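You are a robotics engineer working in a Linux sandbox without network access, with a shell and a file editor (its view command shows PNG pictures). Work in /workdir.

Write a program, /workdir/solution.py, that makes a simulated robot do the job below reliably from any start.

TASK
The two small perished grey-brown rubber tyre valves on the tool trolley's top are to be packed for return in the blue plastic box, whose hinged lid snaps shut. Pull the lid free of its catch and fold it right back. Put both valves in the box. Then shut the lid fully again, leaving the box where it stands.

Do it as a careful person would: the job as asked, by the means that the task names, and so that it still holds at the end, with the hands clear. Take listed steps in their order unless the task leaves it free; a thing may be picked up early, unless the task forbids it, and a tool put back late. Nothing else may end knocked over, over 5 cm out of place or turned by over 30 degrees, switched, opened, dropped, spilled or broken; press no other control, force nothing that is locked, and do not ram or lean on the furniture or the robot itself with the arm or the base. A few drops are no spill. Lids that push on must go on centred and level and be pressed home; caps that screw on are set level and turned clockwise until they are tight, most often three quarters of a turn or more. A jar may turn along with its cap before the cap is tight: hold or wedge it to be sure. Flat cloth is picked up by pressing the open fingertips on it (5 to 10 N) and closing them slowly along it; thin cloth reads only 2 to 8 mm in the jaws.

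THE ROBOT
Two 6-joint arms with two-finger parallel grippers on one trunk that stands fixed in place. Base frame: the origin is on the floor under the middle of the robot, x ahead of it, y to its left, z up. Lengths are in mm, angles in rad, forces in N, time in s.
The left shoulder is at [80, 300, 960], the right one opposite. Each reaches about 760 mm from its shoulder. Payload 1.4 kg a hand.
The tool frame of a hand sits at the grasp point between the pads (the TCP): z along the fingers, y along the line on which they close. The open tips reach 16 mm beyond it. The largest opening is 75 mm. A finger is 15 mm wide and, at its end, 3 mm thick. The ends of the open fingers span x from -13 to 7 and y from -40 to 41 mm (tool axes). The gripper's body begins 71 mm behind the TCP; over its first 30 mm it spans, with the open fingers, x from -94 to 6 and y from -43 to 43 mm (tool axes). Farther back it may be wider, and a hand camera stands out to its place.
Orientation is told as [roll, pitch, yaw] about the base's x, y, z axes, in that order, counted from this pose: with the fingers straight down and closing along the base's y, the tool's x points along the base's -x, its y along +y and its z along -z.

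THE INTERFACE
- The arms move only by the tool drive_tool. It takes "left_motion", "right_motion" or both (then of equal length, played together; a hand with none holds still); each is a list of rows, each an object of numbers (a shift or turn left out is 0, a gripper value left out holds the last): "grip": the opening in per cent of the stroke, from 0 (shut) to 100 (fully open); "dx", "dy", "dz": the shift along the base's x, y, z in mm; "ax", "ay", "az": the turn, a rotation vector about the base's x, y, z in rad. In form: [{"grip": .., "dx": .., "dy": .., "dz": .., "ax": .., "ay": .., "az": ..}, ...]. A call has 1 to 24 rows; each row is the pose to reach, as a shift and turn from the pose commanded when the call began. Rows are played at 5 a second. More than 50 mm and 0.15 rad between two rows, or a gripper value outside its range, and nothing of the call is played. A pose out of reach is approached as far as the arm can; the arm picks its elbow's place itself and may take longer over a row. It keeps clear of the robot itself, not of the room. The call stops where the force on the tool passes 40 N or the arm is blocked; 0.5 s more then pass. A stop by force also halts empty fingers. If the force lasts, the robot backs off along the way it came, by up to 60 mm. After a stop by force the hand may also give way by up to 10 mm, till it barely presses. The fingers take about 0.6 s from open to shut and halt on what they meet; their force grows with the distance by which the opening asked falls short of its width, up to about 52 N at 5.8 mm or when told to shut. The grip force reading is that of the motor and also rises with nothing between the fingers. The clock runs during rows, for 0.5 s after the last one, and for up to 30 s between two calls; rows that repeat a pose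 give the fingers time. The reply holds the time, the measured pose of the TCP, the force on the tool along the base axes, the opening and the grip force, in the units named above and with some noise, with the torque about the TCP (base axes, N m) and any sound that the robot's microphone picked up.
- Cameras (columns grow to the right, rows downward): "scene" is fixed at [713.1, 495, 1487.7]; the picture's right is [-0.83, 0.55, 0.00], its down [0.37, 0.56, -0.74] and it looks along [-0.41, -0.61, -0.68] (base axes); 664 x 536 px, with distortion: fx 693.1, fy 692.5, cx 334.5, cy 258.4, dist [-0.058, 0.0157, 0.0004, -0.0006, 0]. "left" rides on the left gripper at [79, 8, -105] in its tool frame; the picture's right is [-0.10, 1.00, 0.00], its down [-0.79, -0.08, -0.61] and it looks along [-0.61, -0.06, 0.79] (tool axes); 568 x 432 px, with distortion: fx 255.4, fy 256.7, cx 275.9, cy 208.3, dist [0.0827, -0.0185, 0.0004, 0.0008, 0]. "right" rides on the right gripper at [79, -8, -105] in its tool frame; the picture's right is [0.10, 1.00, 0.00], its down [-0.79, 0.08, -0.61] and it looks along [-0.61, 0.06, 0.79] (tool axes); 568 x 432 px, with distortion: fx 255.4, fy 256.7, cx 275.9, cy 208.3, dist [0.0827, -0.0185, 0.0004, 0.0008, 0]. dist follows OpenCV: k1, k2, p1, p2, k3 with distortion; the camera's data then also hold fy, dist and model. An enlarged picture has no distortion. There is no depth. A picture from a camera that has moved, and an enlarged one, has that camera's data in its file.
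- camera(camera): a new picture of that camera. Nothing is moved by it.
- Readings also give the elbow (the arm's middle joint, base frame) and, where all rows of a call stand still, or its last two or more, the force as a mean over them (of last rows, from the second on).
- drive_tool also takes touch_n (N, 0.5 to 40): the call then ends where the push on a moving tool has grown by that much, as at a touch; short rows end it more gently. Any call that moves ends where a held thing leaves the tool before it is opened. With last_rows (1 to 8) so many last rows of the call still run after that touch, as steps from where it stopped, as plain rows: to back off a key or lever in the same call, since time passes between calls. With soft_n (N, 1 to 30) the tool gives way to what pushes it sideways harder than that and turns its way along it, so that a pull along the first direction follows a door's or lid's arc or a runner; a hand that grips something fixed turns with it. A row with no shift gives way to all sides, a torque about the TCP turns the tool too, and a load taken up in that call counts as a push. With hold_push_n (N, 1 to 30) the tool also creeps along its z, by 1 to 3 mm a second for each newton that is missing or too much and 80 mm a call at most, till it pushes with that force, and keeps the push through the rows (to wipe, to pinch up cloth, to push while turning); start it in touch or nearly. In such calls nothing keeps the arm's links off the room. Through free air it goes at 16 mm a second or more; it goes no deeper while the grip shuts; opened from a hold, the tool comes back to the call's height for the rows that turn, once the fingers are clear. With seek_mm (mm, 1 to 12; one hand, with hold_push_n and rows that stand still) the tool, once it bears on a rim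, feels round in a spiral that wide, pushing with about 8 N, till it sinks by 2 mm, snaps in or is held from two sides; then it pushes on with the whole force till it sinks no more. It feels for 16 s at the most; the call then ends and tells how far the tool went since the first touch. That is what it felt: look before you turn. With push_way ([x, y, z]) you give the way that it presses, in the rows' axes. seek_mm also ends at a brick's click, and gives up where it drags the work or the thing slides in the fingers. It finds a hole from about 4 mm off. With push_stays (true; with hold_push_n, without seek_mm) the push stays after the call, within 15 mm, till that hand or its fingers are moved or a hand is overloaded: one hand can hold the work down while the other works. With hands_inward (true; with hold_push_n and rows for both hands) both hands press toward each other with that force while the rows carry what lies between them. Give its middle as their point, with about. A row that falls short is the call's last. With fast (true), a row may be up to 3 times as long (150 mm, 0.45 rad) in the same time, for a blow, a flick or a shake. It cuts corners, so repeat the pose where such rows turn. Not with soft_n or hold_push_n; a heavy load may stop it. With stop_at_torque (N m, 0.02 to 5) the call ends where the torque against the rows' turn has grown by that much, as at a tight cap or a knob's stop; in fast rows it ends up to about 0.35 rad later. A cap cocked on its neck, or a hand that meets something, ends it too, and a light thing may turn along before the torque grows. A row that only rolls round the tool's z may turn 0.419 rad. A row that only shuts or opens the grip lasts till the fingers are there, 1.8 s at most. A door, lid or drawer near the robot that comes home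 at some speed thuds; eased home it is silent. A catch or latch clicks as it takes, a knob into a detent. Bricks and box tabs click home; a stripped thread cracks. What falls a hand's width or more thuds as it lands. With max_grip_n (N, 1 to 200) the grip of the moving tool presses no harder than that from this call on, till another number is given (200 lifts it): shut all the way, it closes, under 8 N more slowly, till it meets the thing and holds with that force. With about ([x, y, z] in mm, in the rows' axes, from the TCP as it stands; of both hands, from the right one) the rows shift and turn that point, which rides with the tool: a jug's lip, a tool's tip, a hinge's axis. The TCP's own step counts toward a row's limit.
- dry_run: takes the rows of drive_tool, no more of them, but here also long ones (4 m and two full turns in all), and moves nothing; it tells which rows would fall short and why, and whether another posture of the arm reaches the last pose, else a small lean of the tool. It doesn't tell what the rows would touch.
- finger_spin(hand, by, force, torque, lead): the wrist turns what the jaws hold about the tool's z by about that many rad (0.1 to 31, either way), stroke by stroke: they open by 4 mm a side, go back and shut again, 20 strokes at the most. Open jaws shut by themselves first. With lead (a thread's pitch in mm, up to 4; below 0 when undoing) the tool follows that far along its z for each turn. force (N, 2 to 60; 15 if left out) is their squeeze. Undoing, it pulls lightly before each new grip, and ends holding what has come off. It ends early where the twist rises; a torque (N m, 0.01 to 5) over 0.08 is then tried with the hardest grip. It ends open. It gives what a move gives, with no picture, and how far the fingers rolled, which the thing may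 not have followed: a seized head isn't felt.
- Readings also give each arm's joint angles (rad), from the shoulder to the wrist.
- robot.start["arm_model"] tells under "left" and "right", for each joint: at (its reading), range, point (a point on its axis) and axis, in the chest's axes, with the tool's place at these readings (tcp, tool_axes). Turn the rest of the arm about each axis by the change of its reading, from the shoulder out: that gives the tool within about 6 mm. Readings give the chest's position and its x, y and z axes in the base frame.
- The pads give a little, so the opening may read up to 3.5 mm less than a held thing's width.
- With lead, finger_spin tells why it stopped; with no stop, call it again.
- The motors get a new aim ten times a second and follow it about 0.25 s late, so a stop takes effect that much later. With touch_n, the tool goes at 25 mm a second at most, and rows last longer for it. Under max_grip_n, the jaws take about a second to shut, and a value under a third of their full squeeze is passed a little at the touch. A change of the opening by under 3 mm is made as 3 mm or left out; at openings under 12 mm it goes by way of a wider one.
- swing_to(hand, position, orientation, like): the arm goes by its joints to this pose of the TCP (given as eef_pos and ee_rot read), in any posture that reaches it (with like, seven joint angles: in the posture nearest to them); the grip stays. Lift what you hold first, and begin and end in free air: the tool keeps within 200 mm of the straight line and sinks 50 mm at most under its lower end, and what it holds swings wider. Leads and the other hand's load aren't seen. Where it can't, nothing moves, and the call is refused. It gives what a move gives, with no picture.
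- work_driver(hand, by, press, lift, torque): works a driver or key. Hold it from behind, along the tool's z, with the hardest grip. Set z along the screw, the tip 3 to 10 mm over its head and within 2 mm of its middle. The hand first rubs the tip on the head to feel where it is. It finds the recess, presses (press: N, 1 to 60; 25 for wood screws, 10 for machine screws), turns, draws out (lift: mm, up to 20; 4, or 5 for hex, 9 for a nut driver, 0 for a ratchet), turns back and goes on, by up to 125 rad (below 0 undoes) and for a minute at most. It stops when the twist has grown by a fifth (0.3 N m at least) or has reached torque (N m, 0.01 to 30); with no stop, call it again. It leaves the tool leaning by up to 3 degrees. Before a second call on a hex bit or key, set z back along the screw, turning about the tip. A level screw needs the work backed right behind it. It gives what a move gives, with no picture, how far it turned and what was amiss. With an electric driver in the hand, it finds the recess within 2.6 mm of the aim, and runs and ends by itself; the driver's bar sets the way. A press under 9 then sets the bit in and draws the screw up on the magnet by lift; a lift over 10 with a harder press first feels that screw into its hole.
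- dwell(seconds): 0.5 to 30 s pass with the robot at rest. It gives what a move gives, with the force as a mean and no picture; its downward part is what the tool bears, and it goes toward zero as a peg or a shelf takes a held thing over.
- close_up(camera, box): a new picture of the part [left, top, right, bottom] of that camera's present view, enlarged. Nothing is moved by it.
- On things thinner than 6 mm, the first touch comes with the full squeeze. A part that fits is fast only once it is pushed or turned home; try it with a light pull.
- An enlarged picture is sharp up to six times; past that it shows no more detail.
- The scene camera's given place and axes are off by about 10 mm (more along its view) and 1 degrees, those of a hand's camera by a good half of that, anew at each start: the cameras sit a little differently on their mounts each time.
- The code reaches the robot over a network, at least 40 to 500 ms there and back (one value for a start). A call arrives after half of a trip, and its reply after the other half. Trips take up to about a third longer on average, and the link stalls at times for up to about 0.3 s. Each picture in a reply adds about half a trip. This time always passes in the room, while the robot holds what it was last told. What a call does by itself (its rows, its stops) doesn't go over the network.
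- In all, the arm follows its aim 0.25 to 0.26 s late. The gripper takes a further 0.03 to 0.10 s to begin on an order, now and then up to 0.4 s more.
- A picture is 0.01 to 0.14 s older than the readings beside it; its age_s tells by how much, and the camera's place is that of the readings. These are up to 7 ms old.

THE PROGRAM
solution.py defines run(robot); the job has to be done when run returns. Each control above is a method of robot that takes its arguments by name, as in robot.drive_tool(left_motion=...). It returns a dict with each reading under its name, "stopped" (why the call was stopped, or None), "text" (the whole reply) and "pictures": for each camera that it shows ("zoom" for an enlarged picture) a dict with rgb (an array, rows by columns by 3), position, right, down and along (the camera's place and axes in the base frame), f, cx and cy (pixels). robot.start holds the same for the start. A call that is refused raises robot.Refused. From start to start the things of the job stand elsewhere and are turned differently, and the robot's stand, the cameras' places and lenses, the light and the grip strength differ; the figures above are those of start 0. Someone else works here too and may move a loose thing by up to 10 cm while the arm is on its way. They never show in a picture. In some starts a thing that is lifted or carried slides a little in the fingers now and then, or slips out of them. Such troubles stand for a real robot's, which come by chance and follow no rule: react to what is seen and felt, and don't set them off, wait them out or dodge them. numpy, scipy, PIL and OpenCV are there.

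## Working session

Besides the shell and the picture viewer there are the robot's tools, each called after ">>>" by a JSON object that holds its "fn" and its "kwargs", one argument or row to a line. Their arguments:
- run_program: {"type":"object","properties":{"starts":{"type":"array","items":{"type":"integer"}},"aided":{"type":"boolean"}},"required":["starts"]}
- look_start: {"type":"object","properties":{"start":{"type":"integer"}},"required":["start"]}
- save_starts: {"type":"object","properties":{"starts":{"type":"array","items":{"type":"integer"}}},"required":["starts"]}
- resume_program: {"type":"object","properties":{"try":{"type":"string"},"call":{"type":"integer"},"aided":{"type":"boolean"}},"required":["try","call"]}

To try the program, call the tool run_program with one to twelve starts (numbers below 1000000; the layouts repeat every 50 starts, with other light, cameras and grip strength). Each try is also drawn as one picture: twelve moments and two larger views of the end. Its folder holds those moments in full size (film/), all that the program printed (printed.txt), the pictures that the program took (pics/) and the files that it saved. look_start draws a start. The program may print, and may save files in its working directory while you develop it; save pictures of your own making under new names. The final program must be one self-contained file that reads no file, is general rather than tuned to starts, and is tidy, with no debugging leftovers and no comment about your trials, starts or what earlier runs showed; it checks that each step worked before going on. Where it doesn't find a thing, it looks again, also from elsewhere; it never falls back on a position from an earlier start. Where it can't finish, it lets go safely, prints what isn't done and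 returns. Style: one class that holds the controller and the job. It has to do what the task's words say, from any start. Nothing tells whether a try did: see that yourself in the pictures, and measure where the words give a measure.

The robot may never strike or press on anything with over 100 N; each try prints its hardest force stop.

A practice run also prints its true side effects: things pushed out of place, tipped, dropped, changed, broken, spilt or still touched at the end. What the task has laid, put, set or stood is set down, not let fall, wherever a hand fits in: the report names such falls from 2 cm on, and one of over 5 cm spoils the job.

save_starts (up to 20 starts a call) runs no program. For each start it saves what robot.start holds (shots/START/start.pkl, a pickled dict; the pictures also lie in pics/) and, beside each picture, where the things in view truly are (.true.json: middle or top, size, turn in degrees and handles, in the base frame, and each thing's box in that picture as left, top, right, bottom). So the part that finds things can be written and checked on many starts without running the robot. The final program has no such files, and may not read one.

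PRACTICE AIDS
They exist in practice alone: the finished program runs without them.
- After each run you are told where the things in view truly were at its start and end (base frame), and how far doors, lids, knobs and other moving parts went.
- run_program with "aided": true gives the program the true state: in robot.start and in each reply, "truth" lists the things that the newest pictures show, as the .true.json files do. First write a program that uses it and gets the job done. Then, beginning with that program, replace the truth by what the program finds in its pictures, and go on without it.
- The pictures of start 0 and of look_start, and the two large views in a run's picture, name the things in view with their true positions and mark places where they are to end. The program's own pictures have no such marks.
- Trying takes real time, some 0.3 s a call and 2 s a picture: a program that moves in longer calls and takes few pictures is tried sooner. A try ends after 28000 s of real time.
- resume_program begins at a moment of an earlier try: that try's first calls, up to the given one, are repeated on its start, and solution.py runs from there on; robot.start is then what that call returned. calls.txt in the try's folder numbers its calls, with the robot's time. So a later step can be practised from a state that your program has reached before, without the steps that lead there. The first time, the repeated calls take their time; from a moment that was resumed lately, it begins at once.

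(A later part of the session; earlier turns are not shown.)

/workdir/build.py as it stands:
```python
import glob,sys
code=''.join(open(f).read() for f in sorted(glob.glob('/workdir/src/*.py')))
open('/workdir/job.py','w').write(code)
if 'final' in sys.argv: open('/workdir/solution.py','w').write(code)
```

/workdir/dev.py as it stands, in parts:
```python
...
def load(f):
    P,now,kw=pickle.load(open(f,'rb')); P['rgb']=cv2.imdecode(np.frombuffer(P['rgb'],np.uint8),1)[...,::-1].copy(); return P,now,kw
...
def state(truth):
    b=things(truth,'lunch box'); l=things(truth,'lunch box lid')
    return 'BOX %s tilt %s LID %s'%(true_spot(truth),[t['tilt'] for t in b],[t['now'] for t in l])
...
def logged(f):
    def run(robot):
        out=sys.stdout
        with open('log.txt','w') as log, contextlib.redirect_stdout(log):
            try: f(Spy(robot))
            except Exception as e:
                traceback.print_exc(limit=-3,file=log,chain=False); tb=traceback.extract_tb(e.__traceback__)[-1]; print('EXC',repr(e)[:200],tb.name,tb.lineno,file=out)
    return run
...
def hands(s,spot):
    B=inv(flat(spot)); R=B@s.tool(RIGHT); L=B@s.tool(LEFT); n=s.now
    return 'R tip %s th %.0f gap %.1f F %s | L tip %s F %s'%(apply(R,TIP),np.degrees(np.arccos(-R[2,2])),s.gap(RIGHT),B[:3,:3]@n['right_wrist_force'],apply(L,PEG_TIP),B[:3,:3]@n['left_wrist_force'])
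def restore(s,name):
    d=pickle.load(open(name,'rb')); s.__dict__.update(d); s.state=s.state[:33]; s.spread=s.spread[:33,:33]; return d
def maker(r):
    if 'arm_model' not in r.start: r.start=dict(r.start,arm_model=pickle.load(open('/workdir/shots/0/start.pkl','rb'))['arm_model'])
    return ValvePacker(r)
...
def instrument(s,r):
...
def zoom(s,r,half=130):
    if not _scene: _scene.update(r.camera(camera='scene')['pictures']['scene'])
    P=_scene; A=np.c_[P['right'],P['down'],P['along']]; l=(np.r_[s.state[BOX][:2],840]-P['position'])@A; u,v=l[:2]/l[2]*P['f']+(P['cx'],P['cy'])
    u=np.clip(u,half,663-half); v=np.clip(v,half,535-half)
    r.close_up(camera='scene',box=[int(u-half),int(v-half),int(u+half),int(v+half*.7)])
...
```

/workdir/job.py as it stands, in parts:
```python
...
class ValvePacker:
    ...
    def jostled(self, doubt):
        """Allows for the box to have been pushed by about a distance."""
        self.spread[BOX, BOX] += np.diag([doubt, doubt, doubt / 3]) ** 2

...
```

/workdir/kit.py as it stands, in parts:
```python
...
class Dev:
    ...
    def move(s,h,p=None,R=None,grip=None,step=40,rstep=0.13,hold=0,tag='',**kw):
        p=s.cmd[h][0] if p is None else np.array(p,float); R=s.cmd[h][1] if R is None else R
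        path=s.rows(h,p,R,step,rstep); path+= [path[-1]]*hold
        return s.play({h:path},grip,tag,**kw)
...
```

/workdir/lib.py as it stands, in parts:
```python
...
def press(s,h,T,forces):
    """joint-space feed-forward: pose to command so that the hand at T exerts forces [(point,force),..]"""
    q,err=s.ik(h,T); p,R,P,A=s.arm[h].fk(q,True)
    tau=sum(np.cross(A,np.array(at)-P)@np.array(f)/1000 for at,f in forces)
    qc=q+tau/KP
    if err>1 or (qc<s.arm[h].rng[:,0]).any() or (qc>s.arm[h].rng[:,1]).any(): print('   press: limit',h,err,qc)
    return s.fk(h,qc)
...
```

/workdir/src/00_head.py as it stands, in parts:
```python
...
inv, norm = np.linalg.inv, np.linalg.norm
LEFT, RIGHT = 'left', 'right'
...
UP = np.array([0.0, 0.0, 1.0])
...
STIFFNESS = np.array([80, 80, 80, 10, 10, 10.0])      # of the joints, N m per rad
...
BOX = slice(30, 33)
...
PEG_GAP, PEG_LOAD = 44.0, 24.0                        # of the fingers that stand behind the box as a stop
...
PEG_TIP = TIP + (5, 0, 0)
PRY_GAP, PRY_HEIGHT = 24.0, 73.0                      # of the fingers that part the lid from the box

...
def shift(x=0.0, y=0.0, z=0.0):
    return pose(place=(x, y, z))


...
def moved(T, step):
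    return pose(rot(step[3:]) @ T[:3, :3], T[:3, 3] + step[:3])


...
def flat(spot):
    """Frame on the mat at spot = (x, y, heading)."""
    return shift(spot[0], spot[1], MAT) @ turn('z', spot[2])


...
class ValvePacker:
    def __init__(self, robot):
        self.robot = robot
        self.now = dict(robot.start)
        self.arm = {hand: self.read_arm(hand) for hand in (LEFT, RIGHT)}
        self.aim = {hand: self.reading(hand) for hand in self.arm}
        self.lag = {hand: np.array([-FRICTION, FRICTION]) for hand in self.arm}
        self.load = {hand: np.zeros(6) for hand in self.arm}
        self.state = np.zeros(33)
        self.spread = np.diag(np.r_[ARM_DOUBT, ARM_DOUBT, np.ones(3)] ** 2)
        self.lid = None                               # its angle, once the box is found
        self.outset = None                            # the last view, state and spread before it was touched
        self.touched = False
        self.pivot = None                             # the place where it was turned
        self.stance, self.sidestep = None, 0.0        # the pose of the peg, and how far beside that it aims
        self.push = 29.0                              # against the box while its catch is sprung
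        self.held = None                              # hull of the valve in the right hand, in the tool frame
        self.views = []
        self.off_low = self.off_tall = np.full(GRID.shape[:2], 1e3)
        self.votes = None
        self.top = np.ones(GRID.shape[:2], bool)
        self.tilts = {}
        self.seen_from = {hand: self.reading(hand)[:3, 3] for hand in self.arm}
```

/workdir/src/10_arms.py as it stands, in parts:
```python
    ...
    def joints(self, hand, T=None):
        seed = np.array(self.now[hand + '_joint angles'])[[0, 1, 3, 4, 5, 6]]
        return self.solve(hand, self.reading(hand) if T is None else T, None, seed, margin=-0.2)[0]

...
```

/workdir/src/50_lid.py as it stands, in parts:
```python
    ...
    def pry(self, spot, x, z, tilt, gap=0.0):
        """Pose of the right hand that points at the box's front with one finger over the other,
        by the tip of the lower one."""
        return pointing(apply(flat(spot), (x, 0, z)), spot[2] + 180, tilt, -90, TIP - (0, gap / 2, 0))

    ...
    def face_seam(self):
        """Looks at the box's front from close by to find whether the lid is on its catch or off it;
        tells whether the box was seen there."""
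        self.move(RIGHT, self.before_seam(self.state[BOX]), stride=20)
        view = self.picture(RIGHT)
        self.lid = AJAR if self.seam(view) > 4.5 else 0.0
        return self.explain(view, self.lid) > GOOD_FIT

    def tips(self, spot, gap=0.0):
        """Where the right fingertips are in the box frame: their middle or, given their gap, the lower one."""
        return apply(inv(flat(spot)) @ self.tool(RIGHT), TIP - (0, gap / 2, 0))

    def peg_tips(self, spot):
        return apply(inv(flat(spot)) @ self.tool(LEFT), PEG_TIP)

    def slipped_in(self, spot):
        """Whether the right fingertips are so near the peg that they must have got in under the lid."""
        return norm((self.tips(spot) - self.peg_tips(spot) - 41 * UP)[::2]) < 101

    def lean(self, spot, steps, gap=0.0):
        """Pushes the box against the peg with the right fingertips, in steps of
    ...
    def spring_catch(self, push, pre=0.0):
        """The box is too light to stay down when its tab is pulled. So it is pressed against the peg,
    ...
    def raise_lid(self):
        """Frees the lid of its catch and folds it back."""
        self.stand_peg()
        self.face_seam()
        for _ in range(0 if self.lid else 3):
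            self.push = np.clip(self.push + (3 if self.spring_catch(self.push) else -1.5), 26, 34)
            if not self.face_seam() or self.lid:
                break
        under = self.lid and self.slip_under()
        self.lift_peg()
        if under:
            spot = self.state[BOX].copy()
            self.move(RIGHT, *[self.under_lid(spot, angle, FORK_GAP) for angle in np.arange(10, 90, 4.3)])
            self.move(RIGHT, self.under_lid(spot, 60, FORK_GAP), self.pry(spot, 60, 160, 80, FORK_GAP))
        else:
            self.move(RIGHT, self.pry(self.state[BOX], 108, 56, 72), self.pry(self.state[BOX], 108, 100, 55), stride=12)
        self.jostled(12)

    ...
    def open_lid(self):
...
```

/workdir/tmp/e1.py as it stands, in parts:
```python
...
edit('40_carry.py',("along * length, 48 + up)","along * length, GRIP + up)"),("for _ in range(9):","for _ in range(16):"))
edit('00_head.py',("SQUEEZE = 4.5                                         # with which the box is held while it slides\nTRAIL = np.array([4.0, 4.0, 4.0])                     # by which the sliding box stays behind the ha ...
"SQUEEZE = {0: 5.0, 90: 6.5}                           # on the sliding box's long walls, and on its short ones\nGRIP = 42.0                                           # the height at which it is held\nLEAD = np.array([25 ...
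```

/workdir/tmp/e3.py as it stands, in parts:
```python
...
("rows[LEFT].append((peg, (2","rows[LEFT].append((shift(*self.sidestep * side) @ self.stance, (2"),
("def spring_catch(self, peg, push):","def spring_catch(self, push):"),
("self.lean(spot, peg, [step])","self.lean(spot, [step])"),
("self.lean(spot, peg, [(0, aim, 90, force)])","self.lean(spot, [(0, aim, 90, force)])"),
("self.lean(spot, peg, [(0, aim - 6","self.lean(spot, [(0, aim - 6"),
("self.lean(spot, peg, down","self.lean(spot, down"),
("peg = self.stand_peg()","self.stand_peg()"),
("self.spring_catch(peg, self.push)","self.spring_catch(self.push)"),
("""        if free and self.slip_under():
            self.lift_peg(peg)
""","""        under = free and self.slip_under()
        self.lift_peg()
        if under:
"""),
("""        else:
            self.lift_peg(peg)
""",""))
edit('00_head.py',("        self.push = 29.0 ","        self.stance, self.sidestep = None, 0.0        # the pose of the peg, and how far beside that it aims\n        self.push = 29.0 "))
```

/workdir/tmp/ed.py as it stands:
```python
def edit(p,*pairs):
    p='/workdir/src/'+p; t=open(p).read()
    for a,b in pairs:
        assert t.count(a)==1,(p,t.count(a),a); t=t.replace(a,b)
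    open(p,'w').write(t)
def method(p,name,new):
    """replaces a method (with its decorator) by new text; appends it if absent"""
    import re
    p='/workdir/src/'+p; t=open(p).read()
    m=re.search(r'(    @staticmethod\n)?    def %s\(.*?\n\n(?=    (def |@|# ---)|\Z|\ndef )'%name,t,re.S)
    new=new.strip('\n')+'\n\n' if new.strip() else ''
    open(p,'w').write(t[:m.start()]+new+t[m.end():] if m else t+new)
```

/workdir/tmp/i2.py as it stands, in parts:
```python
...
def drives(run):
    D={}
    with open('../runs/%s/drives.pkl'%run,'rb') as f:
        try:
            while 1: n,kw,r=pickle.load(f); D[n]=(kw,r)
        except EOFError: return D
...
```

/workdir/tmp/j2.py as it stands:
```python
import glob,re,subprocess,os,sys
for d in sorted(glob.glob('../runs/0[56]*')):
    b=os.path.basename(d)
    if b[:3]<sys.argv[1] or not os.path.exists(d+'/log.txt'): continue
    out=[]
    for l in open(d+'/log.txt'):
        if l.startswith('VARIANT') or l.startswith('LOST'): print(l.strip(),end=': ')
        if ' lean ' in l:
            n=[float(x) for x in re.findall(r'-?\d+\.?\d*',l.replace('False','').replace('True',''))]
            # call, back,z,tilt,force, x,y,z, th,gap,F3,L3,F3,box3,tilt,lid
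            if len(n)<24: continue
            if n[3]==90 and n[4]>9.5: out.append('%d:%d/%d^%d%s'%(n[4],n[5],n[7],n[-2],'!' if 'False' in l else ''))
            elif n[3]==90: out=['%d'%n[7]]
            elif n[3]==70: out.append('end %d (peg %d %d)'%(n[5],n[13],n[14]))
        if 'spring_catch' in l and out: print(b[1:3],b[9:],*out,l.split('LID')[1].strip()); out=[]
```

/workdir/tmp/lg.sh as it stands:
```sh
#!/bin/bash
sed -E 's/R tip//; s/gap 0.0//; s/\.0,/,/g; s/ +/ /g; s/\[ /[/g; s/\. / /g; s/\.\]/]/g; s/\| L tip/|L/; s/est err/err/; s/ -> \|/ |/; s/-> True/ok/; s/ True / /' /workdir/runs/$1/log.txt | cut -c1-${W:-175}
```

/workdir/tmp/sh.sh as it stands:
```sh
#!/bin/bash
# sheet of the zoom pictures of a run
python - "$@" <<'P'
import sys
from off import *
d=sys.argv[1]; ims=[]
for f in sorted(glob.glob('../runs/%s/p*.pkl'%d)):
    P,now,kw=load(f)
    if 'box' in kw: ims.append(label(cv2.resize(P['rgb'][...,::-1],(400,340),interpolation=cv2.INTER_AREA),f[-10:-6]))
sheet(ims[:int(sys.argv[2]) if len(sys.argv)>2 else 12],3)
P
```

>>> {"fn": "resume_program", "kwargs": {
  "try": "064_start69",
  "call": 79,
  "aided": true
}}

```text
start 69: the program ran to its end; ended at 324 s after 135 calls; force stops 0; side effects: lunch box was pushed out of place; picture: runs/068_start69/film.png
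truly, at the start (base frame, mm): lunch box lid middle [441.0, 75.0, 837.0], turned to -0.0 degrees (shut 0.0, open 105.0); perished snap-in valve middle [523.0, -100.0, 779.0], turned -133.0 degrees; perished snap-in valve middle [523.0, -149.0, 779.0], turned -172.0 degrees; leak finder bottle middle [520.0, -245.0, 865.0], turned -110.0 degrees; lunch box middle [444.0, 74.0, 791.0], turned -107.0 degrees; fire hose nozzle middle [670.0, -465.0, 975.0], turned -90.0 degrees; sockets drawer middle [488.0, 45.0, 676.0], slid to 0.0 (shut 0.0, open 349.0); paste brush middle [643.0, -73.0, 778.0], turned -98.0 degrees; spanners drawer middle [488.0, 45.0, 601.0], slid to 0.0 (shut 0.0, open 349.0); long tyre lever middle [740.0, 45.0, 777.0], turned -88.0 degrees
truly, at the end (base frame, mm): lunch box lid middle [518.0, 81.0, 837.0], turned to -0.0 degrees (shut 0.0, open 105.0); perished snap-in valve middle [523.0, -100.0, 779.0], turned -133.0 degrees; perished snap-in valve middle [523.0, -149.0, 779.0], turned -172.0 degrees; leak finder bottle middle [520.0, -245.0, 865.0], turned -110.0 degrees; lunch box middle [520.0, 84.0, 792.0], turned -31.0 degrees
truly, parts that move: lunch box lid turns from 0 (shut) to 105 (open) degrees: -0 at the start, -0 to 7.8 on the way, -0 at the end; sockets drawer slides from 0 (shut) to 349 (open) mm: 0 at the start, 0 to 0 on the way, 0 at the end; spanners drawer slides from 0 (shut) to 349 (open) mm: 0 at the start, 0 to 0 on the way, 0 at the end; valves drawer slides from 0 (shut) to 349 (open) mm: 0 at the start, 0 to 0 on the way, 0 at the end; air tools drawer slides from 0 (shut) to 349 (open) mm: 0 at the start, 0 to 0 on the way, 0 at the end
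```

```bash
cd /workdir/tmp; python j2.py 067; for r in 067_start58 068_start69; do ./lg.sh $r | grep -E "!!|Error" | grep -v "click'\]" | cut -c1-110; done
```

```text
VARIANT 29 8: 67 58 66 18:47/67^13 31:45/66^13 34:44/67^13 34:48/63^3! [2.7]
VARIANT 29 8: 67 58 67 19:52/66^16 30:51/66^16 31:50/65^16 31:50/63^10 end 62 (peg -62 -10) [3.3]
VARIANT 29 8: 67 58 68 18:51/68^18 28:49/67^17 30:48/69^18 30:53/62^8! [10.1]
VARIANT 27 8: 67 58 70 17:52/56^13 25:50/56^12 31:48/71^19 31:53/69^6! [3.1]
VARIANT 29 8: 68 69 70 20:49/70^14 28:49/62^10 30:48/65^11 30:46/73^11 end 60 (peg -63 0) [3.3]
VARIANT 29 8: 68 69 67 18:49/67^12 30:47/66^12 34:47/66^12 34:45/69^9 end 59 (peg -70 -1) [2.6]
VARIANT 29 8: 68 69 71 19:49/66^12 27:48/67^12 30:47/66^12 30:47/68^8 end 61 (peg -71 -2) [2.6]
VARIANT 27 8: 68 69 71 19:54/62^11 27:52/65^12 32:52/64^12 32:51/64^7 end 64 (peg -69 -4) [2.6]
 !! call 11 ['stopped in row 3 (right hand): the force on the tool passed its limit at 40 N (the readings are 
 !! call 88 ['stopped in row 3 (right hand): the force on the tool passed its limit at 40 N (the readings are 
 !! call 127 ['stopped in row 3 (right hand): the force on the tool passed its limit at 40 N (the readings are
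```

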